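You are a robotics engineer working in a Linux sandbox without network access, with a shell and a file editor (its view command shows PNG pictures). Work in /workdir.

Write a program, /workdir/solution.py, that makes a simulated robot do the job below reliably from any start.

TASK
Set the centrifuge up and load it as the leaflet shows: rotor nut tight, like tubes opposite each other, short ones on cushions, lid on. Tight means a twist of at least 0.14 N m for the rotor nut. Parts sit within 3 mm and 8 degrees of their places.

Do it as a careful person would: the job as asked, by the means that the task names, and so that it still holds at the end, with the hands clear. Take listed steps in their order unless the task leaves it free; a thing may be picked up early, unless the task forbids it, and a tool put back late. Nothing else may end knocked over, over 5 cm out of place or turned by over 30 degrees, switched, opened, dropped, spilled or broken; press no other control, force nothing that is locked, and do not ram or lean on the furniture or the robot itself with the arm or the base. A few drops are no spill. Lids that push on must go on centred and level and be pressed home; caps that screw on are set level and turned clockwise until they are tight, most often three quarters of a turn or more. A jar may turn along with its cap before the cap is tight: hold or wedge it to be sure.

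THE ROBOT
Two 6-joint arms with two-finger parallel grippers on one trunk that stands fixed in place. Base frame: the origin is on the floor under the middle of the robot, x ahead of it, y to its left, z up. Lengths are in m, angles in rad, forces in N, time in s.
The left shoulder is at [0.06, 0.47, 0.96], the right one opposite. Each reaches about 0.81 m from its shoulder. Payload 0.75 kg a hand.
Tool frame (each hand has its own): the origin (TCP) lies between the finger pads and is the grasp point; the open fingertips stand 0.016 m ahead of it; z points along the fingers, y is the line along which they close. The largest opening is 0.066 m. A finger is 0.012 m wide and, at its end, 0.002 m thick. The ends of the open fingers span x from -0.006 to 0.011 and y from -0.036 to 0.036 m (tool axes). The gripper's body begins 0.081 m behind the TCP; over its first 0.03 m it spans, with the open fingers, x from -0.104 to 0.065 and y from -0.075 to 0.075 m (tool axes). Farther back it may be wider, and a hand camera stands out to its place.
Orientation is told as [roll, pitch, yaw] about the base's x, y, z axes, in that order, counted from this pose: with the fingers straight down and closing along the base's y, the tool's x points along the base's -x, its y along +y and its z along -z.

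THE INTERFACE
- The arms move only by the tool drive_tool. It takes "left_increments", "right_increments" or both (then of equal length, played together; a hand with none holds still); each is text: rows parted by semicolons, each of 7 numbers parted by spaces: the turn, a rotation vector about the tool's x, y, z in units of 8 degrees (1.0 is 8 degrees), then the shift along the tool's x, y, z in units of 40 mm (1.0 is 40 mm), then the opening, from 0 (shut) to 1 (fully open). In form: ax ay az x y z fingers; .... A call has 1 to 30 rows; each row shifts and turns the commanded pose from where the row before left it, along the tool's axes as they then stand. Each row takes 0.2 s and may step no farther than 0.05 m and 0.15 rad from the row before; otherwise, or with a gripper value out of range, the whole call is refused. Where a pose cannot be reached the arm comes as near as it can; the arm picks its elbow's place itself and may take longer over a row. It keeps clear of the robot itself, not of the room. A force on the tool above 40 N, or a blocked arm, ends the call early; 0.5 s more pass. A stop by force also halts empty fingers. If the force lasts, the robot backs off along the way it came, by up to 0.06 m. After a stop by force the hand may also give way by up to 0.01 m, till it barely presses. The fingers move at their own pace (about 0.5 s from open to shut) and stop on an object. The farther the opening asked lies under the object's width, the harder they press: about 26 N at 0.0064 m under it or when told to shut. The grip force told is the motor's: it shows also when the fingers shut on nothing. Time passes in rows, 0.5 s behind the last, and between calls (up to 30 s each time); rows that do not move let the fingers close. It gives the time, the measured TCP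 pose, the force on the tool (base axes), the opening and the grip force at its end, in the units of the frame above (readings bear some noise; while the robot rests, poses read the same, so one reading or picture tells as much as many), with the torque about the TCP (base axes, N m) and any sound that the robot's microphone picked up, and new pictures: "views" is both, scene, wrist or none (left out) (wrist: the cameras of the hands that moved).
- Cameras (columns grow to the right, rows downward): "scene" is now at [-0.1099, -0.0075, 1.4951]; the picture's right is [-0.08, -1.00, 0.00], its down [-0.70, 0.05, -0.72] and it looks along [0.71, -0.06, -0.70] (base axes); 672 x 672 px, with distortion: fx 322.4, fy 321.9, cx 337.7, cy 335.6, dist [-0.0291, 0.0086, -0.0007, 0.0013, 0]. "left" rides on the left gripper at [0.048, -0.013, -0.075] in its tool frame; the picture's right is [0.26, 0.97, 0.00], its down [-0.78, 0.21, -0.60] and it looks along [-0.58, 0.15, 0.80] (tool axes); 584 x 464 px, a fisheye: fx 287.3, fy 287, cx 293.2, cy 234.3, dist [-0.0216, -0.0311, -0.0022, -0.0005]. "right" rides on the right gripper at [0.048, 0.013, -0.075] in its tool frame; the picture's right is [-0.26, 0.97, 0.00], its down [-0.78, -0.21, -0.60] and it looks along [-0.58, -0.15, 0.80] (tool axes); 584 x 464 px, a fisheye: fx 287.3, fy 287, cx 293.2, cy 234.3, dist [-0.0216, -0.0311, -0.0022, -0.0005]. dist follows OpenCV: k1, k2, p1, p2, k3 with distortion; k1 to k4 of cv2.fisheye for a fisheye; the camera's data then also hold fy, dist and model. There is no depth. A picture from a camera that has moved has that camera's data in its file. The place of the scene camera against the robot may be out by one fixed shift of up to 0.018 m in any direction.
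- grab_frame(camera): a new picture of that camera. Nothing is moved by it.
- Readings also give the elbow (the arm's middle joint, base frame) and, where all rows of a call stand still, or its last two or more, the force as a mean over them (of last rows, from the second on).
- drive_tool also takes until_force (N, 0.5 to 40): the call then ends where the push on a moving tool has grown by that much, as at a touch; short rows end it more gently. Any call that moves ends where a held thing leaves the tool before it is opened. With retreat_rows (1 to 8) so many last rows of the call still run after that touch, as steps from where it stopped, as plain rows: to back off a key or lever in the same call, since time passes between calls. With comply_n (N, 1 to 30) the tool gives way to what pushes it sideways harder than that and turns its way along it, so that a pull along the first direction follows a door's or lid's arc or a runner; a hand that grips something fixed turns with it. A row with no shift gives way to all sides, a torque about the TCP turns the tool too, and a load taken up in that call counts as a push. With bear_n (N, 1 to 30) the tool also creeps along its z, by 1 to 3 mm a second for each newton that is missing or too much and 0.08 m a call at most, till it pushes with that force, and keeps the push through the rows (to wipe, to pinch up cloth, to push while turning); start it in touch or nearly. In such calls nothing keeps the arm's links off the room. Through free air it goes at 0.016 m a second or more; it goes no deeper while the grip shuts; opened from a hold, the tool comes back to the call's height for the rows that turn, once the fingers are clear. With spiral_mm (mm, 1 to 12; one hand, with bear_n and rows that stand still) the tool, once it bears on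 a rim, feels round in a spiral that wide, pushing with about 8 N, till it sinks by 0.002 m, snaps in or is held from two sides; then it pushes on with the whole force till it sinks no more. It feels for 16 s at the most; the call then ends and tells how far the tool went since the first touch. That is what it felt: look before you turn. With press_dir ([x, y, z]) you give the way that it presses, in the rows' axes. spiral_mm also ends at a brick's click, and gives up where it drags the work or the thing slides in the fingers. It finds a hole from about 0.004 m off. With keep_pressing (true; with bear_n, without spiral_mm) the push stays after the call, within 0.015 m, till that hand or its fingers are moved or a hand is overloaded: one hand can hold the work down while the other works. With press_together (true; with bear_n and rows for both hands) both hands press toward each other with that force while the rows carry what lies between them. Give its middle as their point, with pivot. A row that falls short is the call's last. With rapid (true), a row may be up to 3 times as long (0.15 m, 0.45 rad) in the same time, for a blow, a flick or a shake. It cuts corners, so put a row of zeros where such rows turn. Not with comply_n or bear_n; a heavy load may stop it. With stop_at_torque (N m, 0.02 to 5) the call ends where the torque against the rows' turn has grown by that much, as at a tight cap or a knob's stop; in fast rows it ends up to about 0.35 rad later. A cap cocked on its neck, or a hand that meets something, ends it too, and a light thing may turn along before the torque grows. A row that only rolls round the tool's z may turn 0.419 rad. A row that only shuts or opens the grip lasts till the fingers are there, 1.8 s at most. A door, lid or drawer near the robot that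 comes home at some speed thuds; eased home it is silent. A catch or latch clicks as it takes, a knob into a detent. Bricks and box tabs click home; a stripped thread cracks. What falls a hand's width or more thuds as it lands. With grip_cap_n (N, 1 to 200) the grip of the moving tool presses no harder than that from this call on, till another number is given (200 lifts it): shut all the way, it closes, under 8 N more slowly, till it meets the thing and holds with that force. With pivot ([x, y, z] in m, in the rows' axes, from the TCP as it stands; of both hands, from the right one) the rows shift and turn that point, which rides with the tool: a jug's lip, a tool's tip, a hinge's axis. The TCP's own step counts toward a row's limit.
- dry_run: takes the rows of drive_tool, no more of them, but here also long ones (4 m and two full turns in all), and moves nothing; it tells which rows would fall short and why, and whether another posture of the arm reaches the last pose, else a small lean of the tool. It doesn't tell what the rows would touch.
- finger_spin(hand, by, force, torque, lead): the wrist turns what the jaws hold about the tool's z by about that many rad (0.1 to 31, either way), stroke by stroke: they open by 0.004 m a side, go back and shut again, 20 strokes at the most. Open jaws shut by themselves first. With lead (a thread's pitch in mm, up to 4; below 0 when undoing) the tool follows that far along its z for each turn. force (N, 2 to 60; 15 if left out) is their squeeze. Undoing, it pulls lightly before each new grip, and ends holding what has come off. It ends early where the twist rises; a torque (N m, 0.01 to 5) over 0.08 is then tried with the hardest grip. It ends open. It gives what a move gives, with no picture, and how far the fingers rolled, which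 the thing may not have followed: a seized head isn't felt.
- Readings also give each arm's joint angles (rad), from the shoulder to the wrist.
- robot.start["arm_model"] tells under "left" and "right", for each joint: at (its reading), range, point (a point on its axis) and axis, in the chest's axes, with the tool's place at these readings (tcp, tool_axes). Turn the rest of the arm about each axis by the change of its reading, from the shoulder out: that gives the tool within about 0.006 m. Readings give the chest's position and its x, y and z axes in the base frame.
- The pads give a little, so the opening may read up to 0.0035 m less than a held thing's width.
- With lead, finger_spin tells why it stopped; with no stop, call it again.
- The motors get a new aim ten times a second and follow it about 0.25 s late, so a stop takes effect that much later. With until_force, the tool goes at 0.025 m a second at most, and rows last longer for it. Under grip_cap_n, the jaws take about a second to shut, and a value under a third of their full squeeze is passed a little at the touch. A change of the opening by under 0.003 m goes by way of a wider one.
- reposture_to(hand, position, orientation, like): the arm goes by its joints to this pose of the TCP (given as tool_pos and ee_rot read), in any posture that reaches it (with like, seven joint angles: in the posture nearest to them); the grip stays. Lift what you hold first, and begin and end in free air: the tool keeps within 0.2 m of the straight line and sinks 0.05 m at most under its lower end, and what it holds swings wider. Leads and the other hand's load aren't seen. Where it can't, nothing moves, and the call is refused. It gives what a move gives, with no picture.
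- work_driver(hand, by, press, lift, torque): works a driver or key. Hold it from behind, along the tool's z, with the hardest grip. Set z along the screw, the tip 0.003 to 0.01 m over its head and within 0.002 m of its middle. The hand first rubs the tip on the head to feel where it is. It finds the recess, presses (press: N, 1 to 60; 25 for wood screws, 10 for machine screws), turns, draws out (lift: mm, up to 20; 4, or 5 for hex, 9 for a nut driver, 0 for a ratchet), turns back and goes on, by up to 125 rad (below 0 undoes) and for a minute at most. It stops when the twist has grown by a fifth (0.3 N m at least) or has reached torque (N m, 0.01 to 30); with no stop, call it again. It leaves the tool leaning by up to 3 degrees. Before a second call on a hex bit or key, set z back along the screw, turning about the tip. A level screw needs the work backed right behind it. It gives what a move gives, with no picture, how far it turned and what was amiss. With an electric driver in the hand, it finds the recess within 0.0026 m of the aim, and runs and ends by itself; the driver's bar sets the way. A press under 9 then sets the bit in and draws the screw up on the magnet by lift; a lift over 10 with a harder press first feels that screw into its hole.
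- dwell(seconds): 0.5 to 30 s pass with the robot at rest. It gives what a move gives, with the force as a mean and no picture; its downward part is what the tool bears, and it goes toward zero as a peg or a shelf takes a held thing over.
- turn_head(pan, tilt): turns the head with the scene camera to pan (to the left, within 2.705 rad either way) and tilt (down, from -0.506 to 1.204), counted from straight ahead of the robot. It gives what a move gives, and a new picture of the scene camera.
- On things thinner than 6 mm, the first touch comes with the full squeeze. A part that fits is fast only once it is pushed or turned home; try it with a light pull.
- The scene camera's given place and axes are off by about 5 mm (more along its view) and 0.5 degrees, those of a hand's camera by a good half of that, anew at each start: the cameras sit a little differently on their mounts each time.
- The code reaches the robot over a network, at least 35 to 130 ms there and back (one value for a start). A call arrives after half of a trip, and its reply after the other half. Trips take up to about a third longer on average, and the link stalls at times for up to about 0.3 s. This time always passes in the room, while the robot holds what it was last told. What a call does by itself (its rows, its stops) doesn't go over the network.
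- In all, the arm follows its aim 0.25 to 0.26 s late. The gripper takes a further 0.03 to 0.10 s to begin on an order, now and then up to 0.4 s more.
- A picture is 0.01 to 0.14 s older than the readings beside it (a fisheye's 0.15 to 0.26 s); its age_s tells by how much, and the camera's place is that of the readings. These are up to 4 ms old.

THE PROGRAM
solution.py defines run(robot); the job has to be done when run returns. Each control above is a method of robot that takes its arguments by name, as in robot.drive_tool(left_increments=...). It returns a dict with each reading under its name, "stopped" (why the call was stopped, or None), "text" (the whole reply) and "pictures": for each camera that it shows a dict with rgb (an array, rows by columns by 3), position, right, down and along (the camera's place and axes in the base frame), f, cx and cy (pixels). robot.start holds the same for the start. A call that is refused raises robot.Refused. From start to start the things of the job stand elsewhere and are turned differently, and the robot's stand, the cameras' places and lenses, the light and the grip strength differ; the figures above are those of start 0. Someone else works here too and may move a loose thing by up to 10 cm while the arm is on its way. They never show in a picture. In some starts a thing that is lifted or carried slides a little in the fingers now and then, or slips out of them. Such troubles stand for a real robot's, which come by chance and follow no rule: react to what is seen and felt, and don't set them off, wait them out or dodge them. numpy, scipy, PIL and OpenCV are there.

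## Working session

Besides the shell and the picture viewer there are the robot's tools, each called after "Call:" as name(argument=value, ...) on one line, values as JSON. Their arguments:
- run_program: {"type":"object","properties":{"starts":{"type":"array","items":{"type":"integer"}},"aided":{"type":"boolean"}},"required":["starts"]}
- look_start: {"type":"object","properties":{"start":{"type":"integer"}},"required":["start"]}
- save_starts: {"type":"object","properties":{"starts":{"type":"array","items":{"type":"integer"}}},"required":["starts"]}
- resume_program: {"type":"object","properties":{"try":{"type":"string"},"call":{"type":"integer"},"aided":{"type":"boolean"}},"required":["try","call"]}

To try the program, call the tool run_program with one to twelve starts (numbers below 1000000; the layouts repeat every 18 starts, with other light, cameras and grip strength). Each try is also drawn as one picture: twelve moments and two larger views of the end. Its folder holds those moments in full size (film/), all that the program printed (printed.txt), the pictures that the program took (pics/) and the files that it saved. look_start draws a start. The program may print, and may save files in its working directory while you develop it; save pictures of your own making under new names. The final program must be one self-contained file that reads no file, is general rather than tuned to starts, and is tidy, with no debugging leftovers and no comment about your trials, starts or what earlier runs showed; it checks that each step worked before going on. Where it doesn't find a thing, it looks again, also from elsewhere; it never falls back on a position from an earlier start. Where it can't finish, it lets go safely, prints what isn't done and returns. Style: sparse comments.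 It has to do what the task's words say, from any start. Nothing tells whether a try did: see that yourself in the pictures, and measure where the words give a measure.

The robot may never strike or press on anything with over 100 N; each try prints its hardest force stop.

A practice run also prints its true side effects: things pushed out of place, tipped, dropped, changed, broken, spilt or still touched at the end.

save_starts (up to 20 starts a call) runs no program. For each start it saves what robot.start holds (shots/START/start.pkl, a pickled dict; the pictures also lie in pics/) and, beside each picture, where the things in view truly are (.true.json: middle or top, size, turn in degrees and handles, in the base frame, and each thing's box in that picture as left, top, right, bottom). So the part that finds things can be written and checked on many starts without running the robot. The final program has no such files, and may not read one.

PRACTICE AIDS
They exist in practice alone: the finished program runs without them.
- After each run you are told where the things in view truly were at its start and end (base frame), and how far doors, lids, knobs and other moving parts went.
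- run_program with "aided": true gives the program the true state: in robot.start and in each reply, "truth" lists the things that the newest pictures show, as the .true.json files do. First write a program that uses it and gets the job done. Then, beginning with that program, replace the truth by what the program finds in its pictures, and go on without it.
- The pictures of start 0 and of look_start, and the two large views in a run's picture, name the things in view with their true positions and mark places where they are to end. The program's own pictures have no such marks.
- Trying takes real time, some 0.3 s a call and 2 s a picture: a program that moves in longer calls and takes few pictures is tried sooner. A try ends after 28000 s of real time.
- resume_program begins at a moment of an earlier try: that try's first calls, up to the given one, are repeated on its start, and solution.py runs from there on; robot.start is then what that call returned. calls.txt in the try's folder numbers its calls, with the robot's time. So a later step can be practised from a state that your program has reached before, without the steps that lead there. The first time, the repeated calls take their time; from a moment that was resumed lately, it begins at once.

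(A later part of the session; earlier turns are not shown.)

```bash
cd /workdir; cat src/p8_job.py
```

```text
# ---------------------------------------------------------------- picking and placing

def gripped(kind, hold):
    """A part's pose in the hand once the pads have squared it between them."""
    point, direction = carry(hold, [0, 0, kind.grip_height]) * [1, 0, 1], unit(axis(hold) * [1, 0, 1])
    T = twist([*np.cross(axis(hold), direction), 0, 0, 0]) @ hold
    return move(point - carry(T, [0, 0, kind.grip_height])) @ T


class Handler(Station):
    def miss(self, part, grip, why):
        self.bench.forget(part)
        self.planner.failed.append(grip)
        raise Trouble(why % part.kind.name)

    def approach(self, arm, part, seat):
        """Brings the open hand over a part, and looks at it from there."""
        bench, kind = self.bench, part.kind
        arm.fix, self.watcher = np.eye(4), None if self.watcher is arm else self.watcher
        T = self.planner.grip(arm, part, seat)[1]
        for inertia in (0.15, 0.6, 3):
            self.planner.failed.append(T)
            self.travel(arm, arm.joints(standoff(T)), kind.opening)
            self.planner.failed.pop()
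            view, before = arm.look(), part.T
            self.notice(view, part)
            view = bench.unhidden(view, part)
            matched = bench.refine([view], part, 8 * MM)
            show('far', view, part.outline, part.T)  #D
            note('far', kind.name, arm.side, '%.2f' % matched, '%.2f' % likeness(view, kind, part.T)[0], len(view.outline(kind.outline, part.T)), six(part.T), ((pos(part.T) - pos(before)) / MM).round(1))  #D
            if matched < 0.35:
                part.T = before
                self.miss(part, T, 'the %s is not where it was')
            cost, T = self.planner.grip(arm, part, seat, inertia)
            note('  grip', round(cost, 1), six(inv(T) @ part.T), arm.joints(T).round(2))  #D
            if cost > HOPELESS:
                break
            if norm(untwist(inv(T) @ arm.pose())[:3]) < 0.6:
                return view, T
        raise Trouble('no grip was found on the %s' % kind.name)

    def pick(self, arm, part, seat):
        bench, kind = self.bench, part.kind
        far, T = self.approach(arm, part, seat)
        arm.glide(move(0, 0, 0.065) @ T, move(0, 0, 0.028) @ T)
        near, before = bench.unhidden(arm.look(), part), part.T
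        bench.refine([far, near], part, 0)
        part.T, matched = fit([near], part.outline, part.T, spread(0.5 * (kind not in TUBES), [3, 3, 0.5]), move(part.middle()), (3, 2, 2))
        show('near', near, part.outline, part.T)  #D
        note('  near %.2f' % matched, len(near.outline(kind.outline, part.T)), ((pos(part.T) - pos(before)) / MM).round(1), six(part.T))  #D
        if matched < 0.3:
            self.miss(part, T, 'the %s is not where it was')
        T = move(carry(part.T, [0, 0, kind.grip_height]) - carry(before, [0, 0, kind.grip_height])) @ T
        arm.settle(T, spread(1.5, [0.7, 1, 1]))
        arm.jaws(0)
        note('  shut %.1f' % (arm.opening / MM), six(inv(arm.pose() @ move(PAD)) @ T @ move(PAD)))  #D
        if not -6.5 * MM < arm.opening - 2 * kind.grip_radius < 4 * MM:
            self.miss(part, T, 'the fingers missed the %s')
        arm.held, arm.hold, arm.source = part, gripped(kind, inv(arm.pose()) @ part.T), pos(part.T)
        self.lift(arm, 0.03 * UP if part.lying() else (0.06 if bench.aboard(part) else 0.03) * axis(part.T))

    def find_held(self, arm, views, seat):
        """The pose of the held part in pictures, also where it has slid or swung in the fingers."""
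        part = arm.held
        shape, about, sigma = seat.showing(seat.offset(part)[2]), arm.pose() @ move(PAD), spread([1.5, 4, 1.5], [2, 1, 2])
        if part.kind.lies:
            T, lean = part.T, steps(0.05, 0.0125)
            for twists in (grid(0, steps(0.3, 0.025), 0, steps(7 * MM, MM), 0, steps(9 * MM, 1.5 * MM)),
                           grid(lean, 0, lean, 0, steps(MM, 0.5 * MM), 0),
                           grid(0, steps(0.15, 0.0125), 0, steps(3 * MM, 0.5 * MM), 0, steps(4 * MM, MM))):
                T = search(views, shape, T, twists, about, 1.2 * sigma)
            T, matched = fit(views, shape, T, 1.2 * sigma, about, (3, 2, 2, 2), part.T)
        else:
            T = search(views, shape, part.T, grid(0, 0, steps(0.3, 0.03), 0, 0, 0)) if part.kind is ROTOR else part.T
            T, matched = fit(views, shape, T, sigma, about, (8, 6, 4, 3, 2, 2))
            if matched < 0.75:
                slid = search(views, shape, T, grid(0, steps(0.35, 0.05), 0, steps(0.008, 0.002), 0, steps(0.01, 0.002)), about)
                slid, better = fit(views, shape, slid, sigma, about)
                note('  slid %.2f %.2f' % (matched, better), six(inv(about) @ slid @ inv(T) @ about))  #D
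                T = slid if better > matched + 0.08 else T
        for v in views: show('held', v, shape, T)  #D
        note('  held %.2f' % matched, [len(v.outline(shape, T)) for v in views], six(inv(about) @ T @ inv(part.T) @ about), 'to seat', six(inv(seat.pose()) @ T))  #D
        return T

    def measure(self, arm, seat, earlier=None):
        """Finds the held part against its seat. An earlier picture shows the same hold before another background."""
        part, own = arm.held, arm.look()
        views = [own] if isinstance(seat, Stopover) else self.sight(arm, own)
        if not views:
            return False
        arm.correct(np.eye(4))
        if earlier:
            earlier.T = own.T
        if earlier or not part.kind.lies:
            part.T = self.find_held(arm, (views if own in views else [own]) + ([earlier] if earlier else []), seat)
            arm.hold = inv(arm.pose()) @ part.T
        if own not in views:
            shape = seat.showing(seat.offset(part)[2])
            T, matched = fit(views, shape, part.T, spread(0.5, [3, 3, 2]), move(part.middle()), (8, 6, 4, 3, 2, 2))
            for v in views: show('held', v, shape, T)  #D
            note('  watched %.2f' % matched, [len(v.outline(shape, T)) for v in views], six(inv(part.T) @ T), 'to seat', six(inv(seat.pose()) @ T))  #D
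            arm.correct(T @ inv(part.T))
        if seat.host.kind is SLEEVE:
            clear, host = [view.without(part.hulls()) for view in views], seat.host
            T, matched = fit(clear, collar_outline, host.T, spread(0, [0.7, 0.7, 0.3]), spans=(4, 3, 2, 2))
            note('  host %.2f' % matched, six(inv(host.T) @ T))  #D
            show('host', clear[0], collar_outline, T)  #D
            host.T = T if matched > 0.55 else host.T
        return True

    def coax(self, arm, seat, spin):
        """Lifts, shifts and twists a part that has caught on a rim. Returns whether it came free."""
        caught = seat.offset(arm.held)[2]
        entered = caught < seat.sunk - 2.8 * MM and seat.sunk
        for k in range(6 if entered else 3):
            aside = (1.0 if entered else 1.5) * (1 + 0.1 * k) * MM * np.array([np.cos(2.4 * k), np.sin(2.4 * k)])
            hand = spin @ rz((-1) ** k * 0.17) @ inv(arm.hold)
            arm.nudge(seat.pose() @ move(*aside, caught + (2.5 if entered else 4) * MM) @ hand, 0)
            note('    up', (seat.offset(arm.held) / MM).round(1), (aside / MM).round(1))  #D
            stopped = arm.nudge(seat.pose() @ move(*aside, caught - (5 if entered else 3.5) * MM) @ hand, 0)
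            note('   coax', seat.kind.name[:3], k, 'V1', '%.1f' % ((caught - seat.rims[-1]) / MM), (seat.offset(arm.held) / MM - [0, 0, caught / MM]).round(1), (aside / MM).round(1), arm.force)  #D
            if stopped or seat.offset(arm.held)[2] < caught - 2.2 * MM:
                return not stopped
        return False

    def lower(self, arm, seat, spin):
        """Feeds the held part down its seat's axis in even steps. Returns whether it went all the way."""
        owed, free, patience, unloaded = 0.0, arm.bias, 2, arm.force[2]
        for _ in range(50):
            *off, height = seat.offset(arm.held)
            note('   lower', six(inv(seat.pose() @ spin) @ arm.held.T)[:2], (seat.offset(arm.held) / MM).round(1), arm.force, round(owed / MM))  #D
            free = arm.bias if owed < MM else free
            at_rim = height > seat.enough and any(-8 * MM < height - rim < 1.5 * MM for rim in seat.rims)
            landing = isinstance(seat, Stopover) and height < 3 * MM
            unloaded = unloaded if landing else arm.force[2]
            if height < seat.release + MM or landing and (owed > 1.5 * MM or arm.force[2] > unloaded + 4):
                break
            if owed > (3.2 if at_rim else 6) * MM:
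                arm.bias, owed, patience = free, 0.0, patience - 1
                if at_rim and patience >= 0 and self.coax(arm, seat, spin):
                    continue
                break
            to_rim = min((height - rim for rim in seat.rims if height > rim), default=None)
            if to_rim is None:
                step, off = 10 * MM if height < seat.rims[-1] - 6 * MM else 5 * MM, 0.5 * np.array(off)
            else:
                step, off = 5 * MM if to_rim < 4.5 * MM else (to_rim - 2.5 * MM) / np.ceil((to_rim - 2.5 * MM) / 0.007), (0, 0)
            step = min(3.5 * MM if landing else step, height - seat.release + MM)
            if arm.nudge(seat.pose() @ move(*off, height - step) @ spin @ inv(arm.hold)):
                break
            owed = max(0, owed + 0.7 * step - height + seat.offset(arm.held)[2])
        arm.bias = free
        return seat.offset(arm.held)[2] < seat.release + MM

    def poise(self, arm, seat):
        """Holds the part over its seat, measured. Returns its turn about the seat's axis."""
        for _ in range(3):
            cost, spin = self.planner.spin(arm, seat)
            if cost > HOPELESS:
                break
            ready, home = (seat.pose(height) @ spin @ inv(arm.hold) for height in (seat.rims[0] + 0.022, seat.release))
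            above = move(0, 0, max(0.02, CARRY_HEIGHT - carry(ready @ arm.hold, np.vstack(seat.kind.hulls))[:, 2].min())) @ ready
            note('place', seat.kind.name, round(cost, 1), arm.joints(ready).round(2))  #D
            if not isinstance(seat, Stopover):
                self.watch(arm.twin, arm.joints(np.array([above, ready, home])))
            self.travel(arm, arm.joints(above))
            earlier = arm.look() if seat.kind.lies else None
            arm.glide(ready)
            found = self.measure(arm, seat, earlier)
            if found and axis(arm.held.T) @ axis(seat.pose()) > np.cos(10 * DEG):
                return spin
            self.lift(arm)
            if not found:
                self.relocate(arm.twin, self.bench.machine.T)
        raise Trouble('the %s could not be held over its place' % seat.kind.name)

    def insert(self, arm, seat):
        for attempt in range(5):
            spin = self.poise(arm, seat)
            if not (self.lower(arm, seat, spin) and seat.kind.lies or isinstance(seat, Stopover)):
                arm.slacken()
                self.measure(arm, seat)
            x, y, height = seat.offset(arm.held)
            if height < seat.enough and (np.hypot(x, y) < 4.5 * MM or isinstance(seat, Stopover)):
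                return spin
            note('blocked', attempt)  #D
            self.lift(arm, max(seat.rims[0] + 0.012 - height, 0.008) * axis(seat.pose()))
        raise Trouble('the %s would not go in' % seat.kind.name)

    def place(self, arm, seat):
        bench, part = self.bench, arm.held
        spin = self.insert(arm, seat)
        if seat.sunk and seat.kind is not CUSHION and abs(bench.rotor_turn() - ROTOR_TURN) > 3 * DEG:
            height = seat.offset(part)[2]
            note('turn back %.1f' % (bench.rotor_turn() / DEG))  #D
            for _ in range(2):
                bench.turn_rotor(np.clip(ROTOR_TURN - bench.rotor_turn(), -3 * DEG, 3 * DEG))
                arm.nudge(seat.pose(height) @ spin @ inv(arm.hold))
        arm.slacken()
        part.T, arm.held = seat.pose(), None
        arm.jaws(2 * seat.kind.grip_radius + seat.gape)
        self.lift(arm, 0.02 * axis(seat.pose()))
        if not isinstance(seat, Stopover):
            self.inspect(arm, seat, part)
            part.seated, seat.part = True, part

    def inspect(self, arm, seat, part):
        """Makes sure that a part has stayed in its seat."""
        views, shape, kind = self.sight(arm), seat.showing(0), seat.kind
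        part.T = seat.pose()
        if not views:
            return
        if kind is CUSHION:
            collar = views[0].project(carry(seat.host.T, hoop(0.0098, SLEEVE.length, 36, ANY)[:, :3]))
            note('  collar %.2f' % views[0].at(views[0].mask(None), collar).mean())  #D
            show('after', views[0], collar_outline, seat.host.T)  #D
            if views[0].at(views[0].mask(None), collar).mean() > 0.2:
                part.T = seat.pose(seat.enough)
                raise Trouble('the cushion has not gone down its sleeve')
            return
        T = search(views, shape, part.T, grid(0, 0, 0, 0, 0, np.arange(-0.004, seat.enough + 0.01, 0.002)))
        T, matched = fit(views, shape, T, spread(1, 1), move(part.middle()))
        x, y, z = carry(inv(part.T) @ T, [0, 0, kind.length]) - [0, 0, kind.length]
        for v in views: show('after', v, shape, T)  #D
        note('  after %.2f' % matched, [len(v.outline(shape, T)) for v in views], six(inv(seat.pose()) @ T), np.array([x, y, z]) / MM)  #D
        if matched < 0.3:
            self.bench.forget(part)
            raise Trouble('the %s is not in its place' % kind.name)
        part.T = move(carry(T, [0, 0, kind.length]) - carry(part.T, [0, 0, kind.length])) @ part.T
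        if np.hypot(x, y) > 4.5 * MM or z > (2.2 if kind is LID else 4) * MM:
            part.T = T
            raise Trouble('the %s does not sit right' % kind.name)

    def lay_down(self, arm, point):
        """Lets the held part go just over a free place, however it hangs in the fingers."""
        part, (turn, tilt) = arm.held, np.array(list(itertools.product(TURNS, steps(0.6, 0.3)))).T
        R = aim(turn, tilt)
        low = carry(R, np.vstack([carry(arm.hold, np.vstack(part.kind.hulls)), hand_points(arm.side, STROKE)]))[..., 2].min(1)
        middle = carry(R @ arm.hold, [[0, 0, part.kind.length / 2]])[:, 0]
        T = move(point - middle * [1, 1, 0] + (2 * MM - low)[:, None] * UP) @ R
        handy = axis(R @ arm.hold) @ unit((SHOULDER[arm.side] - point) * [1, 1, 0])
        T = T[self.planner.cost(arm, [T], arm.opening + GAPE, [part], 100 * (middle[:, 2] - low) - 2 * handy).argmin()]
        self.travel(arm, arm.joints(move(0, 0, 0.14) @ T))
        arm.glide(move(0, 0, 0.015) @ T)
        arm.settle(T, spread(3, 1.5), 0.006)
        arm.held = None
        self.bench.forget(part)
        arm.jaws(arm.opening + 2 * GAPE)
        self.lift(arm)

    def recover(self):
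        """Gets the hands up and empty after something has gone wrong."""
        for arm in self.arms:
            if arm.held and arm.opening < arm.held.kind.grip_radius:
                self.bench.forget(arm.held)
                arm.held = None
            if not arm.held and arm.pose()[2, 3] < CARRY_HEIGHT:
                arm.jaws(arm.opening + GAPE)
                self.lift(arm)
        for arm in (a for a in self.arms if a.held):
            self.lift(arm)
            arm.correct(inv(arm.fix))
            places = self.planner.stopovers(arm.held, False) or [Stopover(arm.held.kind, arm.source)]
            place = min(places, key=lambda place: min(self.planner.spin(arm, place)[0], HOPELESS) + norm(pos(place.pose()) - SHOULDER[arm.side]))
            try:
                self.place(arm, place)
            except Trouble:
                if not arm.held or arm.opening < arm.held.kind.grip_radius:
                    raise
                self.lay_down(arm, pos(place.pose()))

    def bring(self, arm, part, seat):
        self.pick(arm, part, seat)
        if isinstance(seat, Bed):
            self.lay_down(arm, pos(seat.pose()))
        else:
            self.place(arm, seat)
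        snapshot(self)  #D

    def persist(self, step, done, tries):
        """Repeats a step till a goal is reached, setting things right after each mishap."""
        mishap = None
        for _ in range(tries):
            try:
                self.recover()
                mishap = None
                if done():
                    return
                step()
            except (Trouble, self.robot.Refused, ValueError) as trouble:
                print(trouble)
                note('TROUBLE', trouble if isinstance(trouble, Trouble) else __import__('traceback').format_exc())  #D
                mishap = trouble
        if mishap or not done():
            raise mishap or Trouble('too many tries')

    def clear_away(self, parts, deck=False):
        """Moves parts to handier places, and first what is in the way of that."""
        spots = [(part.kind, part.middle()) for part in parts]

        def left():
            for kind, _ in spots:
                self.hunt(kind)
            return [part for kind, spot in spots for part in self.bench.all(kind) if norm(part.middle() - spot) < 0.025]

        def step():
            options = [self.planner.relay(self.arms, part, deck=deck) for part in left()]
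            if min(options, key=first)[0] > EASY + 3:
                options += [(cost + 3, *rest) for cost, *rest in (self.planner.clearing(self.arms, part) for part in left())]
            note('options', 'clear', [(round(o[0], 1), o[1] and o[1].side[0], o[2].kind.name, o[3] and pos(o[3].pose()).round(3).tolist()) for o in options])  #D
            self.bring(*self.planner.choose(options))

        self.persist(step, lambda: not left(), 3 * len(spots) + 4)
```

```bash
cd /workdir; cat src/p9_job.py; cat dev/rec.py dev/dbg.py
```

```text
# ---------------------------------------------------------------- getting at parts that are shut in

class Mover(Handler):
    def slide(self, by):
        """Shifts the empty centrifuge over the table with the shut fingers of both hands in its bowl."""
        bench, way, starts = self.bench, unit(by), []
        spindle, reach = pos(bench.machine.T), norm(by) + 0.009
        turn, tilt, roll = np.array(list(itertools.product(TURNS, np.arange(5, 60, 5) * DEG, TURNS))).T
        for arm in self.arms:
            side, P = np.cross(way, UP) * np.sign(way[0]) * MIRROR[arm.side], hand_points(arm.side, 0)
            T = move(spindle + (LEDGE - 0.024) * UP + 0.03 * way + 0.05 * side) @ aim(turn, tilt) @ rz(roll) @ move(-PAD)
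            across = ((carry(T, P) - spindle) @ side).min(1)
            extra = (strain(arm.joints(move((reach + 0.035) * way) @ T)) + 20 * (axis(T) @ way - 0.2) ** 2 + tilt
                     + 300 * np.maximum(0.03 - across, 0))
            cost = self.planner.cost(arm, [T], 0, extra=extra)
            T, free = T[cost.argmin()], np.arange(0, 0.06, MM)[:, None] * way
            touch = move(free[np.argmax(bench.gap(carry(move(free) @ T, P)).min(1) < 0)]) @ T
            note('slide', arm.side, round(cost.min(), 1), six(T), arm.joints(T).round(2))  #D
            if cost.min() > 3 * EASY:
                raise Trouble('the %s hand cannot shift the centrifuge' % arm.side)
            arm.fix, self.watcher = np.eye(4), None
            self.travel(arm, arm.joints(move(0.09 * UP) @ T), 0)
            starts.append((arm, T, touch))
        for arm, T, touch in starts:
            arm.glide(T, touch)

        def gone():
            return np.mean([(pos(arm.pose()) - pos(touch)) @ way for arm, _, touch in starts])

        def push(arm, touch, ahead):
            above = arm.pose()[2, 3] - touch[2, 3]
            rise = np.clip(0.5 * MM * (arm.force[2] - 5), -above, 2 * MM)
            note('   push', round(gone() / MM), round(above / MM), arm.force)  #D
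            return arm.nudge(move(ahead * way + (above + rise) * UP) @ touch, 0.6)

        for _ in range(50):
            ahead = min(gone() + 0.008, reach + 0.002)
            if gone() > reach or any(push(arm, touch, ahead) for arm, _, touch in starts):
                break
        shift = gone() * way
        for arm, T, _ in starts:
            arm.slacken()
        for arm, T, _ in starts:
            arm.glide(move(shift) @ T, move(shift + 0.09 * UP) @ T)
        self.relocate(self.nearest(spindle), move(shift - 0.007 * way) @ bench.machine.T)

    def make_room(self):
        """Draws the centrifuge forward off parts that are shut in behind it, and leaves it near its place."""
        machine, (shut_in, shift) = self.bench.machine, self.planner.room_needed(self.arms)
        origin, aims = pos(machine.T), iter((0.018, 0.026, 0.033))
        try:
            if shift.any():
                self.slide(shift)
            if norm(shift) > 0.04:
                self.clear_away(shut_in)
        finally:
            self.persist(lambda: self.slide(origin - [next(aims), 0, 0] - pos(machine.T)), lambda: norm(pos(machine.T) - origin) < 0.041, 3)

    def take_tray(self, arm, i, hold):
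        """Grips a tray by one of its cups."""
        trays, arm.fix, self.watcher = self.bench.trays, np.eye(4), None
        self.travel(arm, arm.joints(standoff(trays[i] @ hold)), HOLDER.opening)
        for rise, reach in ((0.04, 0.016), (0.025, 0)):
            self.spot_tray(arm.look(), i, reach)
            arm.glide(move(rise * UP) @ trays[i] @ hold)
        arm.settle(trays[i] @ hold, spread(1.5, 1))
        arm.jaws(0)
        note('  cup grip %.1f' % (arm.opening / MM), six(inv(arm.pose() @ move(PAD)) @ trays[i] @ hold @ move(PAD)), six(hold), arm.q)  #D
        if abs(arm.opening - 2 * HOLDER.grip_radius) > 6 * MM:
            raise Trouble('the fingers missed the cup')

    def leave_tray(self, arm, i, hold):
        arm.slacken()
        T = arm.pose() @ inv(hold)
        note('  leave', six(T), arm.force, '%.1f' % (arm.opening / MM))  #D
        self.bench.trays[i] = level(T)
        arm.jaws(HOLDER.opening)
        self.lift(arm, 0.03 * UP)
        for view in self.look_at(arm, pos(self.bench.trays[i] @ HOLDERS).mean(0), 0.25):
            self.spot_tray(view, i, 0.024)

    def drag(self, arm, i, goal):
        """Drags a tray till it is near a pose."""
        def step():
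            hold = self.planner.dragging(arm, i, goal)
            self.take_tray(arm, i, hold)
            arm.glide(goal @ hold, speed=0.25)
            arm.settle(goal @ hold, spread(2, 3))
            self.leave_tray(arm, i, hold)

        self.persist(step, lambda: norm(untwist(inv(goal) @ self.bench.trays[i]) / spread(9, 22)) < 1, 4)

    def tip(self, arm, i, outward):
        """Rolls a tray over its outer edge, shakes it, and rolls it back."""
        cost, hold = self.planner.tipping(arm, i, self.bench.trays[i], outward)
        note('tip', round(cost, 1))  #D
        if cost > HOPELESS:
            raise Trouble('the tray cannot be tipped')
        self.take_tray(arm, i, hold)
        path = arm.joints(tipped(self.bench.trays[i], outward, TIPPING) @ hold)
        for k in range(0, 15, 3):  #D
            arm.follow(path[k:k + 3], 0.5); note('  tipping', k, six(inv(arm.pose(path[k + 2])) @ arm.pose()), arm.force, arm.torque, '%.1f' % (arm.opening / MM)); self.overview(); arm.look(); note(dev_truth('cushion'))  #D
        if not arm.follow(path[-1:], 0.5):  #R if not arm.follow(path, 0.5):
            arm.send([arm.order + path[-2] - path[-1], arm.order] * 4 + [arm.order] * 3)
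        self.overview(); arm.look(); note(dev_truth('cushion'))  #D
        arm.follow(path[norm(path - arm.q).argmin()::-1], 0.5)
        self.leave_tray(arm, i, hold)

    def tip_out(self, cushion):
        """The fingers do not fit into a cup: draws its tray aside, tips the cushion out and puts the tray back."""
        bench, i, planner = self.bench, cushion.tray, self.planner
        home = level(bench.trays[i])
        arm, outward = self.nearest(pos(home)), np.sign(home[1, 1] * (home[1, 3] - bench.machine.T[1, 3]))
        places = home @ move(0, outward * np.array([0.03, 0.06, 0.09, 0.12]), 0)
        costs = [planner.tipping(arm, i, T, outward)[0] + 60 * norm(pos(T) - pos(home)) for T in places]
        note('tip out', np.round(costs, 1))  #D
        if min(costs) > HOPELESS:
            raise Missing('the cushion is out of reach in a cup')
        aside = places[np.argmin(costs)]

        def swept(points, radius=0.03):
            x, y, _ = carry(inv(home), points).T
            return (abs(x) < TRAY_HALF[0] + 0.03 + radius) & (y * outward > -TRAY_HALF[1] - radius)

        planner.barred, usual = swept, planner.barred
        try:
            self.clear_away([p for p in bench.parts if not p.seated and p.tray is None and swept(p.middle(), p.kind.radius)], True)
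            cushion.T = aside @ move(0, outward * 0.22, 0) @ move(pos(HOLDERS).mean(0))
            bench.forget(cushion)
            self.drag(arm, i, aside)
            self.tip(arm, i, outward)
        finally:
            planner.barred = usual
            self.drag(arm, i, home)
        snapshot(self)  #D


# ---------------------------------------------------------------- the job

class Job(Mover):
    def __init__(self, robot):
        super().__init__(robot)
        self.rotor, self.sleeves = None, []
        self.steps = [('finding the things', self.survey), ('making room', self.make_room), ('damper ring', self.fit_ring),
                      ('rotor', self.fit_rotor), ('rotor nut', self.fit_nut), ('sleeves', self.fit_sleeves),
                      ('cushions', self.fit_cushions), ('tubes', self.fit_tubes), ('lid', self.fit_lid)]

    def fill(self, *seats):
        """Brings a part to each seat, easiest first."""
        def step():
            empty = [seat for seat in seats if not seat.part]
            for kind in (k for k in KINDS if any(seat.kind is k for seat in empty)):
                self.hunt(kind)
            arm, part, place = self.planner.next_move(self.arms, empty)
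            if part.tray is None:
                self.bring(arm, part, place)
            else:
                self.tip_out(part)

        self.persist(step, lambda: all(seat.part for seat in seats), 3 * len(seats) + 7)
        return [seat.part for seat in seats]

    def tighten(self, nut, rotor):
        """Runs the nut down the stud, stroke by stroke, till it takes well over the twist that is asked for."""
        spindle = pos(self.bench.machine.T)
        arm, grip_point = self.nearest(spindle), move(PAD)
        x, y, _ = spindle - SHOULDER[arm.side]
        width, height = 2 * NUT.grip_radius, rotor.T[2, 3] + HUB_TOP + 0.0125

        def pads(angle, rise=0.0):
            return move(*spindle[:2], height + rise) @ aim(np.arctan2(y, x) + angle, 25 * DEG)

        def swing(angles, speed, rise=0.0):
            arm.follow(arm.joints(pads(angles, rise) @ inv(grip_point)), speed)

        def resistance():
            return -(arm.torque @ axis(arm.pose())) / np.cos(25 * DEG)

        def state(tag):  #D
            T = inv(pads(0)) @ arm.pose() @ grip_point  #D
            note(tag, ((pos(arm.pose() @ grip_point) - pos(pads(0))) / MM).round(1), '%.1f' % (wrap(heading(arm.pose()) - heading(pads(0))) / DEG), arm.force, arm.torque, '%.2f' % resistance(), '%.1f' % (arm.opening / MM))  #D

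        arc = np.arange(70, -71, -10) * DEG
        arc = arc[self.planner.cost(arm, [pads(arc) @ inv(grip_point)], width + GAPE, [nut]) < EASY - 2]
        note('arc', arm.side, (arc / DEG).round())  #D
        self.watch(arm.twin, arm.joints(pads(arc) @ inv(grip_point)))
        self.travel(arm, arm.joints(pads(arc[len(arc) // 2], 0.06) @ inv(grip_point)), width + GAPE)
        arm.glide(pads(arc[len(arc) // 2], 0.03) @ inv(grip_point))
        self.sight(arm)
        arm.glide(pads(arc[0], 0.03) @ inv(grip_point))
        free = []
        for _ in range(60):
            arm.settle(pads(arc[0]) @ inv(grip_point), spread(4, 1.5))
            arm.jaws(width - 0.0047)
            state('gripped')  #D
            if arm.opening < width - 0.004:
                raise Trouble('the fingers missed the rotor nut')
            swing(arc[1:], 1.5)
            state('turned')  #D
            free.append(resistance())
            drift = norm((pos(arm.pose() @ grip_point) - spindle)[:2])
            arm.jaws(width + GAPE)
            if free[-1] > np.median(free) + 0.12 or drift > 3.5 * MM or len(free) % 10 == 0:
                middle = len(arc) // 3
                swing(arc[:middle - 1 if middle else None:-1][1:], 2, 0.004)
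                arm.settle(pads(arc[middle]) @ inv(grip_point), spread(4, 1))
                arm.jaws(0)
                for angle in arc[middle] - np.arange(1, 9) * 3 * DEG:
                    swing(np.array([angle]), 1)
                    state('proof')  #D
                    if resistance() > min(np.median(free), 0.1) + 0.22:
                        arm.slacken()
                        arm.jaws(width + GAPE)
                        self.lift(arm, 0.025 * UP)
                        return arm
                arm.jaws(width + GAPE)
                swing(arc[middle + 2::-1], 2, 0.004)
            else:
                swing(arc[-2::-1], 2, 0.004)
        raise Trouble('the rotor nut did not get tight')

    def fasten(self, nut, rotor):
        views = self.sight(self.tighten(nut, rotor))
        home = rotor.T @ move(0, 0, HUB_TOP)
        T, matched = fit(views, NUT.outline, search(views, NUT.outline, home, grid(0, 0, 0, 0, 0, steps(0.01, MM))), spread(1, 1))
        for v in views: show('nut', v, NUT.outline, T)  #D
        note('nut %.2f' % matched, six(inv(home) @ T))  #D
        nut.T = home @ move(0, 0, pos(inv(home) @ T)[2])
        snapshot(self)  #D

    def press(self, lid):
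        """Presses the lid home by its knob."""
        knob = carry(lid.T, [0, 0, LID.length])
        arm = self.nearest(knob)
        x, y, _ = knob - SHOULDER[arm.side]
        T = move(knob) @ aim(np.arctan2(y, x), 20 * DEG) @ move(-0.0037, 0, -0.016)
        self.travel(arm, arm.joints(move(0, 0, 0.04) @ T), 0)
        self.sight(arm)
        arm.glide(move(0, 0, 0.01) @ T)
        arm.settle(move(0, 0, 0.002) @ T, spread(3, 1.5))
        arm.bear(-UP, 12)
        note('pressed', six(inv(T) @ arm.pose()), arm.force)  #D
        self.lift(arm, 0.03 * UP)
        return arm

    def fit_ring(self):
        self.fill(Seat(RING, self.bench.machine, move(0, 0, BASE_TOP), (STUD_TOP - BASE_TOP, SHAFT_TOP - BASE_TOP), 0.002, 0.02))

    def fit_rotor(self):
        rims = STUD_TOP - ROTOR_FOOT, SHAFT_TOP - ROTOR_FOOT
        self.rotor, = self.fill(Seat(ROTOR, self.bench.machine, move(0, 0, ROTOR_FOOT) @ rz(ROTOR_TURN), rims, 0.002, 0.025))

    def fit_nut(self):
        rotor = self.rotor
        nut, = self.fill(Seat(NUT, rotor, move(0, 0, HUB_TOP + 0.0072), (0.009,), -0.003, 0.0045))
        self.persist(lambda: self.fasten(nut, rotor), lambda: pos(inv(rotor.T) @ nut.T)[2] < HUB_TOP + 0.003, 3)

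    def fit_sleeves(self):
        holes = rz(np.arange(6) * 60 * DEG) @ MOUTH @ move(0, 0, -0.058)
        self.sleeves = self.fill(*(Seat(SLEEVE, self.rotor, hole, (0.058,), 0.008, 0.03, 0.058) for hole in holes))

    def fit_cushions(self):
        """Cushions go into two opposite sleeves, which from then on count as the first and the fourth."""
        seats = [Seat(CUSHION, sleeve, move(0, 0, 0.002), (0.064,), 0.055, 0.059, 0.064) for sleeve in self.sleeves]
        self.persist(lambda: self.hunt(CUSHION), lambda: not self.bench.lacks(CUSHION), 3)
        k = self.planner.easiest_pair(self.arms, seats)
        self.fill(*seats[k::3])
        self.sleeves = self.sleeves[k:] + self.sleeves[:k]

    def fit_tubes(self):
        self.fill(*(Seat(kind, sleeve, move(0, 0, 0.085 - kind.length), (kind.length - 0.019,), 0.008, kind.length - 0.044, kind.length - 0.019)
                    for kind, sleeve in zip(TUBES * 2, self.sleeves)))

    def fit_lid(self):
        seat = Seat(LID, self.bench.machine, move(0, 0, DECK - 0.008), (0.008,), -0.003, 0.005)

        def step():
            lid, = self.fill(seat)
            seat.part, lid.seated = None, False
            self.inspect(self.press(lid), seat, lid)
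            seat.part, lid.seated = lid, True

        self.persist(step, lambda: seat.part, 3)

    def work(self):
        while self.steps:
            self.steps[0][1]()
            self.steps.pop(0)
            snapshot(self)  #D

    def finish(self):
        """Puts down whatever is still held and takes the hands away."""
        def away():
            return [arm for arm in self.arms if abs(arm.q - self.home(arm)).max() > 0.2]

        if self.bench.machine.T is not None:
            self.persist(lambda: self.park(away()[0]), lambda: not away(), 5)


def run(robot):
    robot = Recorder(robot)  #D
    job = restore(robot) or Job(robot)  #R job = Job(robot)
    for stage in (job.work, job.finish):
        try:
            stage()
        except Done: break  #D
        except Exception as trouble:
            print('Stopped:', trouble)
            note('STOPPED', __import__('traceback').format_exc())  #D
    print('Not done: ' + ', '.join(name for name, _ in job.steps) if job.steps else 'The centrifuge is set up and loaded.')
    finish(robot)  #D

LIMIT = 4200
class Recorder:
    """Passes calls on to the robot and keeps the replies."""
    def __init__(s, robot):
        s.robot, s.Refused, s.start, s.n, s.t0 = robot, robot.Refused, robot.start, 0, time.time()
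        s.f = open('calls.pkl', 'wb'); s.keep('start', {}, robot.start); s.truth = robot.start.get('truth'); s.pics = 0; s.busy = 0
    def keep(s, name, kw, r):
        r = {k: v for k, v in r.items() if k not in SHOULDER and k != 'scene'}
        if r.get('pictures'): r['pictures'] = {c: {**p, 'rgb': cv2.imencode('.png', p['rgb'])[1]} for c, p in r['pictures'].items()}
        pickle.dump((name, kw, r), s.f); s.f.flush()
    def __getattr__(s, name):
        def call(**kw):
            if time.time() - s.t0 > LIMIT: raise Done('time')
            t = time.time(); r = getattr(s.robot, name)(**kw); s.busy += time.time() - t; s.n += 1; s.keep(name, kw, r)
            if r.get('pictures'): s.truth = r.get('truth'); s.pics += 1
            return r
        return call
def records(folder):
    out = []
    with open(folder + '/calls.pkl', 'rb') as f:
        while True:
            try: out.append(pickle.load(f))
            except EOFError: return out
def unpack(r):
    r = dict(r)
    if r.get('pictures'): r['pictures'] = {c: {**p, 'rgb': cv2.imdecode(p['rgb'], 1)} for c, p in r['pictures'].items()}
    return r
class Done(BaseException): pass
class Replayer:
    def __init__(s, folder, n=0):
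        s.log = records(folder); s.n = n; s.start = unpack(s.log[n][2]); s.Refused = KeyError; s.truth = s.start.get('truth'); s.t0 = time.time(); s.pics = 0; s.busy = 0
    def __getattr__(s, name):
        def call(**kw):
            s.n += 1
            if s.n >= len(s.log) or s.log[s.n][0] != name: raise Done((s.n, name))
            r = unpack(s.log[s.n][2])
            if r.get('pictures'): s.truth = r.get('truth')
            return r
        return call
LOG={'t0':time.time(),'robot':None,'shows':[],'f':None,'n':0}
def note(*a):
    r=LOG['robot']
    if LOG['f'] is None: LOG['f']=open('log.txt','w') if r is not None and not isinstance(r,Replayer) else sys.stdout
    print('%3d %4d'%(r.n if r else 0,time.time()-LOG['t0']),*a,file=LOG['f'],flush=True)
def show(tag,view,shape,T):
    r=LOG['robot']; E=view.outline(shape,T)
    if not len(E): return
    uv=view.project(E[:,:3]); c=(uv.min(0)+uv.max(0))/2; h=int(max(45,np.ptp(uv,axis=0).max()/2+15))
    os.makedirs('show',exist_ok=True); LOG['n']+=1
    cv2.imwrite('show/%04d_%03d_%s.jpg'%(r.n,LOG['n'],tag),draw(view,[E],c=c.astype(int),h=h,sc=190/h,text='%d %s'%(r.n,tag),gain=1.3))
class _P(pickle.Pickler):
    def persistent_id(s,o):
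        if isinstance(o,Kind): return o.name
        if type(o).__name__=='method': return 'method'
        if type(o).__name__=='function' and o.__name__ in ('<lambda>','swept'): return 'barred'
        if isinstance(o,(Recorder,Replayer)): return 'robot'
        if isinstance(o,type) and o.__name__ in ('Job','Arm','Bench','Planner','Part','Seat','Stopover','Bed'): return 'class '+o.__name__
def snapshot(job):
    r=LOG['robot']; os.makedirs('snap',exist_ok=True)
    with open('snap/%04d.pkl'%r.n,'wb') as f: _P(f).dump(job)
    note('snapshot',round(time.time()-LOG['t0']))
def thaw(path,robot):
    class U(pickle.Unpickler):
        def persistent_load(s,i): return robot if i=='robot' else None if i in ('method','barred') else globals()[i[6:]] if i.startswith('class ') else [k for k in KINDS if k.name==i][0]
    job=U(open(path,'rb')).load(); job.planner.__dict__.setdefault('failed',[]); job.planner.barred=lambda P:np.zeros(len(P),bool)
    for p in job.bench.parts+job.bench.__dict__.get('missed',[]): p.__dict__.setdefault('tray',None)
    steps=[('finding the things','survey'),('making room','make_room'),('damper ring','fit_ring'),('rotor','fit_rotor'),('rotor nut','fit_nut'),('sleeves','fit_sleeves'),('cushions','fit_cushions'),('tubes','fit_tubes'),('lid','fit_lid')]
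    if 'steps' in job.__dict__: steps=steps[len(steps)-len(job.steps):]
    else: steps=steps[1+('room' in job.__dict__.get('seats',{})):]; job.rotor,job.sleeves=None,[]
    job.steps=[(n,getattr(job,m)) for n,m in steps]
    def fill(*seats):
        for s in seats: s.part=s.part or next((p for p in job.bench.all(s.kind,True) if norm(s.offset(p))<0.012),None)
        return Job.fill(job,*seats)
    def pair(arms,seats):
        done=[k for k,s in enumerate(seats) for p in job.bench.all(CUSHION,True) if norm(s.offset(p))<0.012]
        return done[0]%3 if done else Planner.easiest_pair(job.planner,arms,seats)
    fill.__name__=pair.__name__='<lambda>'; job.fill,job.planner.easiest_pair=fill,pair
    return job
def dev_truth(name): return [(t['centre'],t['tilt']) for t in LOG['robot'].truth or [] if name in t['name']]
def restore(robot):
    LOG['robot']=robot; LOG['t0']=time.time()
    if robot.start['clock']<1: return None
    path=open('/workdir/dev/resume.txt').read().strip(); robot.n=int(os.path.basename(path)[:-4])
    job=thaw(path,robot); job.arms[0].twin,job.arms[1].twin=job.arms[::-1]; job.__dict__.setdefault('watcher',None); job.bench.__dict__.setdefault('missed',[])
    for a in job.arms:
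        if a.side+'_tool_pos' in robot.start: a.read(robot.start)
        a.__dict__.setdefault('bias',np.zeros(6)); a.reposture(a.q)
    return job
def finish(robot):
    note('end: %d calls %d pics, %.0f s, %.0f s waiting'%(robot.n,robot.pics,time.time()-LOG['t0'],robot.busy))
import pickle, json, glob, os, sys, time
np.set_printoptions(linewidth=200, suppress=True, precision=2)
def draw(view, Es=(), c=None, h=None, sc=2, gain=1.0, blind=False, text='', flip=True):
    im=np.clip(255*(view.rgb[...,::-1]/255.)**(1/gain),0,255).astype(np.uint8)
    if blind: im[view.blind>0]=im[view.blind>0]//2+np.array([0,40,0],np.uint8)
    if c is None: x0=y0=0; W,H=view.size
    else: x0,y0,W,H=c[0]-h,c[1]-h,2*h,2*h
    M=np.array([[sc,0,-x0*sc+(sc-1)/2],[0,sc,-y0*sc+(sc-1)/2]],float)
    im=cv2.warpAffine(im,M,(int(W*sc),int(H*sc)),flags=cv2.INTER_CUBIC)
    for i,E in enumerate(Es):
        for q in view.project(np.atleast_2d(E)[:,:3]):
            if np.all(abs(q)<3000): cv2.circle(im,tuple((M@[q[0],q[1],1]*16).astype(int)),14,[(0,255,0),(0,255,255),(255,255,0),(255,0,255)][i%4],-1,cv2.LINE_AA,4)
    if flip and view.fisheye: im=im[::-1,::-1].copy()
    if text: cv2.putText(im,text,(4,16),0,0.5,(0,255,255),1)
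    return im
def tile(ims,cols,out='/workdir/v/a.png'):
    ims=list(ims); H=max(i.shape[0] for i in ims); W=max(i.shape[1] for i in ims)
    ims=[cv2.copyMakeBorder(i,0,H-i.shape[0],0,W-i.shape[1],0) for i in ims]
    while len(ims)%cols: ims.append(np.zeros_like(ims[0]))
    cv2.imwrite(out,np.vstack([np.hstack(ims[i:i+cols]) for i in range(0,len(ims),cols)]))
def six(T): v=untwist(T); return np.r_[v[:3]/DEG,v[3:]/MM].round(1)
def truth(s): return json.load(open(f'/workdir/shots/{s}/pics/000_scene.true.json'))['things']
def true_machine(s):
    c=[t for t in truth(s) if t['name']=='centrifuge'][0]
    return move(*c['centre'][:2],TABLE)@rz(np.radians(c['yaw']+90))@move(0.025,0,0)
NAMES={'damper ring':'RING','rotor':'ROTOR','tube sleeve':'SLEEVE','tube cushion':'CUSHION','short green-capped tube':'GREEN_TUBE','purple-capped tube':'PURPLE_TUBE','yellow-capped tube':'YELLOW_TUBE'}
def true_parts(things):
    out=[]
    for t in things:
        k=globals().get(NAMES.get(t['name'],'LID' if 'lid' in t['name'] else 'NUT' if 'nut' in t['name'] else '-'))
        if k: out.append((k,move(*t['centre'][:2],t['foot_top_z'][0])@rz(np.radians(t['yaw'])),t))
    return out
def all_true(lists):
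    out=[]
    for things in lists:
        for k,T,t in true_parts(things or []):
            if not any(k is k2 and norm(pos(T)-pos(T2))<0.004 for k2,T2,_ in out): out.append((k,T,t))
    return out
```

```bash
cd /workdir; cat src/p2_vision.py
```

```text
# ---------------------------------------------------------------- outlines
# An outline has a row for each point: place, direction of travel, and the mix of log colours that is higher on its left.

ANY, DARK = np.zeros(3), np.full(3, -1 / 3)
RED, BLUE, ORANGE = np.array([1, -1, 0]), np.array([-0.5, -0.5, 1]), np.array([1, 0, -1])
YELLOW, PURPLE, GREEN = np.array([0.5, 0.5, -1]), np.array([0.5, -1, 0.5]), np.array([-0.5, 1, -0.5])


def hoop(radius, z, count, colour):
    a = np.arange(count) * 2 * np.pi / count
    c, s, o = np.cos(a), np.sin(a), np.zeros(count)
    return np.column_stack([radius * c, radius * s, o + z, -s, c, o, np.tile(colour, (count, 1))])


def line(a, b, count, colour):
    a, b, t = np.array(a, float), np.array(b, float), (np.arange(count)[:, None] + 0.5) / count
    return np.column_stack([a + t * (b - a), np.tile([*unit(b - a), *colour], (count, 1))])


def placed(T, outline):
    return np.column_stack([carry(T, outline[:, :3]), outline[:, 3:6] @ T[:3, :3].T, outline[:, 6:]])


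def behind(points, eye, radius, z0, z1):
    """Which points an upright cylinder at the origin hides from the eye."""
    P = points[:, :3]
    d = eye - P
    t = (np.array([[z0], [z1]]) - P[:, 2]) / np.where(abs(d[:, 2]) < 1e-9, 1e-9, d[:, 2])
    enter, leave = np.clip(t.min(0), 0, 1), np.clip(t.max(0), 0, 1)
    nearest = np.clip(-(P[:, :2] * d[:, :2]).sum(1) / ((d[:, :2] ** 2).sum(1) + 1e-12), enter, leave)
    return (leave > enter) & (norm(P[:, :2] + nearest[:, None] * d[:, :2]) < radius)


def seen_through(points, eye, radius, z):
    P = points[:, :3]
    crossing = P + ((z - P[:, 2]) / (eye[2] - P[:, 2]))[:, None] * (eye - P)
    return norm(crossing[:, :2]) < radius


def cylinder(eye, radius, z0, z1, colour):
    count = int(np.clip(radius / 0.0004, 20, 60))
    top, foot = hoop(radius, z1, count, colour), hoop(radius, z0, count, colour)
    foot[:, 3:6] *= -1
    rims = []
    for rim, faces_eye in ((top, eye[2] > z1), (foot, eye[2] < z0)):
        rim[:, 3:6] *= 1 if faces_eye else -1
        rims.append(rim[(rim[:, :2] @ eye[:2] < radius ** 2) == faces_eye])
    away = norm(eye[:2])
    if away > 1.3 * radius:
        for sign, za, zb in ((1, z0, z1), (-1, z1, z0)):
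            a = np.arctan2(eye[1], eye[0]) + sign * np.arccos(radius / away)
            x, y = radius * np.cos(a), radius * np.sin(a)
            rims.append(line([x, y, za], [x, y, zb], int((z1 - z0) / 0.003) + 2, colour))
    return np.vstack(rims)


def stack(cylinders, marks=()):
    """The outline of cylinders on one axis, with rings marked on their top faces."""
    def outline(eye):
        found = []
        for i, piece in enumerate(cylinders):
            E = cylinder(eye, *piece)
            for radius, z0, z1, _ in cylinders[:i] + cylinders[i + 1:]:
                E = E[~behind(E, eye, radius + 0.3 * MM, z0 - 0.3 * MM, z1 + 0.3 * MM)]
            found.append(E)
        found += [hoop(radius, z, 20, colour) for radius, z, colour in marks if eye[2] - z > 0.35 * norm(eye)]
        return np.vstack(found)
    return outline


# ---------------------------------------------------------------- pictures

class Blob:
    """The middle and the half axes of a convex patch in a picture."""

    def __init__(self, points):
        m = cv2.moments(cv2.convexHull(np.asarray(points, np.float32)))
        self.area = m['m00'] + 1e-9
        self.middle = np.array([m['m10'], m['m01']]) / self.area
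        values, vectors = np.linalg.eigh(np.array([[m['mu20'], m['mu11']], [m['mu11'], m['mu02']]]) / self.area)
        self.axes = vectors * (2 * np.sqrt(abs(values))) @ vectors.T


class View:
    def __init__(self, picture, white=1.0):
        self.rgb = cv2.GaussianBlur(picture['rgb'].astype(np.float32) / np.float32(white), (0, 0), 0.7)
        self.size = np.array(self.rgb.shape[1::-1])
        self.fisheye, self.k = picture['model'] == 'fisheye', np.array(picture['dist'], float)
        self.f, self.c = np.array([picture['f'], picture['fy']]), np.array([picture['cx'], picture['cy']])
        u, _, vt = np.linalg.svd(np.column_stack([picture['right'], picture['down'], picture['along']]))
        self.T = move(picture['position'])
        self.T[:3, :3] = u @ vt
        self.blind = np.ones(self.rgb.shape[:2], np.uint8)
        self.blind[3:-3, 3:-3] = 0
        if self.fisheye:
            rows, columns = np.indices(self.blind.shape)
            self.blind[np.hypot(columns - self.c[0], rows - self.c[1]) > 280] = 1
        self.slopes, self.patches = None, {}

    def lens(self, X):
        k = self.k
        if self.fisheye:
            r = np.hypot(X[..., 0], X[..., 1]) + 1e-12
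            t = np.minimum(np.arctan2(r, X[..., 2]), 1.3)
            return X[..., :2] * (t * np.polyval([*k[::-1], 1], t * t) / r)[..., None] * self.f + self.c
        x, y = np.moveaxis(np.clip(X[..., :2] / np.maximum(X[..., 2:], 1e-3), -2, 2), -1, 0)
        r2 = x * x + y * y
        d = np.polyval([k[4], k[1], k[0], 1], r2)
        return np.stack([x * d + 2 * k[2] * x * y + k[3] * (r2 + 2 * x * x),
                         y * d + 2 * k[3] * x * y + k[2] * (r2 + 2 * y * y)], -1) * self.f + self.c

    def project(self, points):
        return self.lens((points - pos(self.T)) @ self.T[:3, :3])

    def ray(self, uv):
        m = (np.asarray(uv, float) - self.c) / self.f
        guess = m.copy()
        for _ in range(10):
            r = norm(guess)[..., None] + 1e-12
            X = np.concatenate([guess * np.sin(r) / r, np.cos(r)] if self.fisheye else [guess, r * 0 + 1], -1)
            guess = guess + m - (self.lens(X) - self.c) / self.f
        return unit(X) @ self.T[:3, :3].T

    def on_level(self, uv, z):
        d = self.ray(uv)
        return pos(self.T) + d * ((z - self.T[2, 3]) / np.minimum(d[..., 2:], -1e-3))

    def at(self, image, uv):
        i = np.clip(np.rint(uv).astype(int), 0, self.size - 1)
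        return image[i[..., 1], i[..., 0]]

    def paint(self, image, hulls, grow=0):
        for points in hulls:
            hull = cv2.convexHull(np.rint(self.project(points) * 8).astype(np.int32))
            cv2.fillConvexPoly(image, hull, 1, shift=3)
            if grow:
                cv2.polylines(image, [hull], True, 1, 2 * grow + 1, shift=3)
        return image

    def mask(self, hue):
        """Where the picture has a hue (in degrees from red toward blue) or, for None, is black."""
        log = np.log(self.rgb + 14)
        strength, angle = cv2.cartToPolar(log[..., 0] - log[..., 1], log[..., 2] - log[..., 1])
        if hue is None:
            grey, width = cv2.max(cv2.max(self.rgb[..., 0], self.rgb[..., 1]), self.rgb[..., 2]), 31 if self.fisheye else 7
            around = cv2.morphologyEx(cv2.resize(grey, None, fx=0.25, fy=0.25), cv2.MORPH_CLOSE, np.ones((width, width)))
            grey = grey / np.clip(cv2.resize(around, tuple(self.size)), 1, 170)
            found = (grey < 0.5) & (strength < 0.3) & (self.blind == 0)
            labels = cv2.connectedComponents(found.astype(np.uint8))[1]
            return (np.bincount(labels[found & (grey < 0.36)], minlength=labels.max() + 1) > 1)[labels]
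        return (np.cos(angle - hue * DEG) > np.cos(22 * DEG)) & (strength > (0.42 if hue > 90 else 0.27)) & (self.blind == 0)

    def blobs(self, hue):
        if hue not in self.patches:
            contours = cv2.findContours(self.mask(hue).astype(np.uint8), cv2.RETR_LIST, cv2.CHAIN_APPROX_SIMPLE)[0]
            self.patches[hue] = [Blob((c + [[0.4, 0], [-0.4, 0], [0, 0.4], [0, -0.4]]).reshape(-1, 2))
                                 for c in contours if cv2.contourArea(c, True) < -5]
        return self.patches[hue]

    def normals(self, E):
        uv = self.project(E[:, :3])
        t = unit(self.project(E[:, :3] + 1e-4 * E[:, 3:6]) - uv)
        return uv, np.column_stack([-t[:, 1], t[:, 0]])

    def outline(self, shape, T):
        E = placed(T, shape(carry(inv(T), pos(self.T))))
        return E[self.at(self.blind, self.project(E[:, :3])) == 0]

    def without(self, hulls):
        """The same picture, blind where some things stand in the way."""
        view = copy.copy(self)
        view.blind, view.slopes, view.patches = self.paint(self.blind.copy(), hulls, 2), None, {}
        return view

    def snap(self, uv, normal, colour, span):
        """The offset along each normal to the nearest strong edge of the right kind, and whether there is one."""
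        s = np.arange(-span - 2.5, span + 2.51, 0.5)
        where = (uv[:, None] + s[:, None] * normal[:, None]).astype(np.float32)
        rgb = cv2.remap(self.rgb, where, None, cv2.INTER_CUBIC, borderMode=cv2.BORDER_REPLICATE)
        log = np.log(np.maximum(rgb, 0) + 14)
        fall, s, i = log[:, :-2] - log[:, 2:], s[1:-1], np.arange(len(uv))
        fall = np.where(colour.any(1)[:, None], (fall * colour[:, None]).sum(2), abs(fall).mean(2))
        peak, inner = np.zeros_like(fall), fall[:, 3:-3]
        peak[:, 3:-3] = inner * ((inner >= fall[:, 4:-2]) & (inner >= fall[:, 2:-4]))
        j = np.clip((np.minimum(peak, 0.2) * np.exp(-0.75 * (s / span) ** 2)).argmax(1), 3, len(s) - 4)
        strong, steep = peak[i, j] > 0.03, norm(rgb[:, 2:] - rgb[:, :-2])
        j += np.stack([steep[i, j + k] for k in range(-2, 3)]).argmax(0) - 2
        a, b, c = steep[i, j - 1], steep[i, j], steep[i, j + 1]
        offset = s[j] + 0.5 * np.clip(0.5 * (a - c) / np.minimum(a - 2 * b + c, -1e-6), -1, 1)
        return offset, strong & (self.at(self.blind, uv + offset[:, None] * normal) == 0)

    def agreement(self, E, motions, by_length):
        """How well an outline lies on blurred edges of the picture after each of many rigid motions.

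        By length, each pixel of the outline gains on an edge and loses off one."""
        if self.slopes is None:
            log = cv2.GaussianBlur(np.log(self.rgb + 14), (0, 0), 2.0 if self.fisheye else 1.2)
            self.slopes = np.stack(np.gradient(log, axis=(1, 0)), 2) * (self.blind == 0)[..., None, None]
        points = carry(motions, E[:, :3])
        uv = self.project(points)
        run = self.project(points + 1e-4 * (carry(motions, E[:, 3:6]) - pos(motions)[:, None])) - uv
        slope, t = self.at(self.slopes, uv), unit(run)
        fall = slope[..., 0, :] * t[..., 1:] - slope[..., 1, :] * t[..., :1]
        fall = np.where(E[:, 6:].any(1), (fall * E[:, 6:]).sum(-1), abs(fall).mean(-1) * (1 if by_length else 0.6))
        if by_length:
            return ((0.08 * np.tanh(fall / 0.08) - 0.02) * norm(run) / 0.3).sum(1)
        return np.clip(fall, -0.04, 0.06).sum(1)


def grid(*ranges):
    """All twists made of the given values for the three turns and three shifts."""
    v = np.array(list(itertools.product(*map(np.atleast_1d, ranges))), float)
    T = move(v[:, 3:])
    T[:, :3, :3] = Rotation.from_rotvec(v[:, :3]).as_matrix()
    return T


def steps(reach, step):
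    return np.arange(-round(reach / step), round(reach / step) + 1) * step


def search(views, shape, T, twists, about=None, sigma=None):
    """The best of many poses round a given one; with sigma, far ones must earn their distance."""
    about = T if about is None else about
    if not views:
        return T
    motions = about @ twists @ inv(about)
    outlines = [view.outline(shape, T) for view in views]
    stride = 1 + sum(map(len, outlines)) // 130 if len(motions) > 2000 and sigma is None else 1
    score = np.concatenate([sum(view.agreement(E[::stride], motions[i:i + 1000], sigma is not None) for view, E in zip(views, outlines))
                            for i in range(0, len(motions), 1000)])
    if sigma is not None:
        score -= 0.07 * ((untwist(twists) / sigma) ** 2).sum(1)
    return motions[score.argmax()] @ T


def fit(views, shape, T, sigma, about=None, spans=(6, 4, 3, 2, 2), prior=None):
    """Moves a shape onto the edges in the pictures. Returns its pose and the share of its outline that was matched."""
    prior = T if prior is None else prior
    about = prior if about is None else about
    sigma, rest = np.maximum(sigma, 1e-6), inv(about) @ prior
    x, matched = untwist(inv(about) @ T @ inv(rest)), 0.0
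    for span in spans:
        T = about @ twist(x) @ rest
        nudges = np.array([about @ twist(x + d) @ rest @ inv(T) for d in 1e-5 * np.eye(6)])
        J, r, visible = [np.zeros((0, 6))], [np.zeros(0)], 0
        for view in views:
            E = view.outline(shape, T)
            if len(E):
                uv, normal = view.normals(E)
                offset, found = view.snap(uv, normal, E[:, 6:], span)
                J.append(((view.project(carry(nudges, E[:, :3])) - uv) * normal).sum(2).T[found] / 1e-5)
                r.append(offset[found])
                visible += len(E)
        J, r, d = np.vstack(J), np.concatenate(r), np.zeros(6)
        for k in range(6):
            w = 4 / (1 + ((J @ d - r) / max(0.7, span / (1 + k / 2))) ** 2) ** 2
            d = np.linalg.solve(J.T @ (J * w[:, None]) + np.diag(sigma ** -2), J.T @ (w * r) - x / sigma ** 2)
        x = x + d
        matched = (abs(J @ d - r) < 1).sum() / max(visible, 15)
    return about @ twist(x) @ rest, matched


def spread(turns, shifts):
    return np.concatenate([np.broadcast_to(turns, 3) * DEG, np.broadcast_to(shifts, 3) * MM])
```

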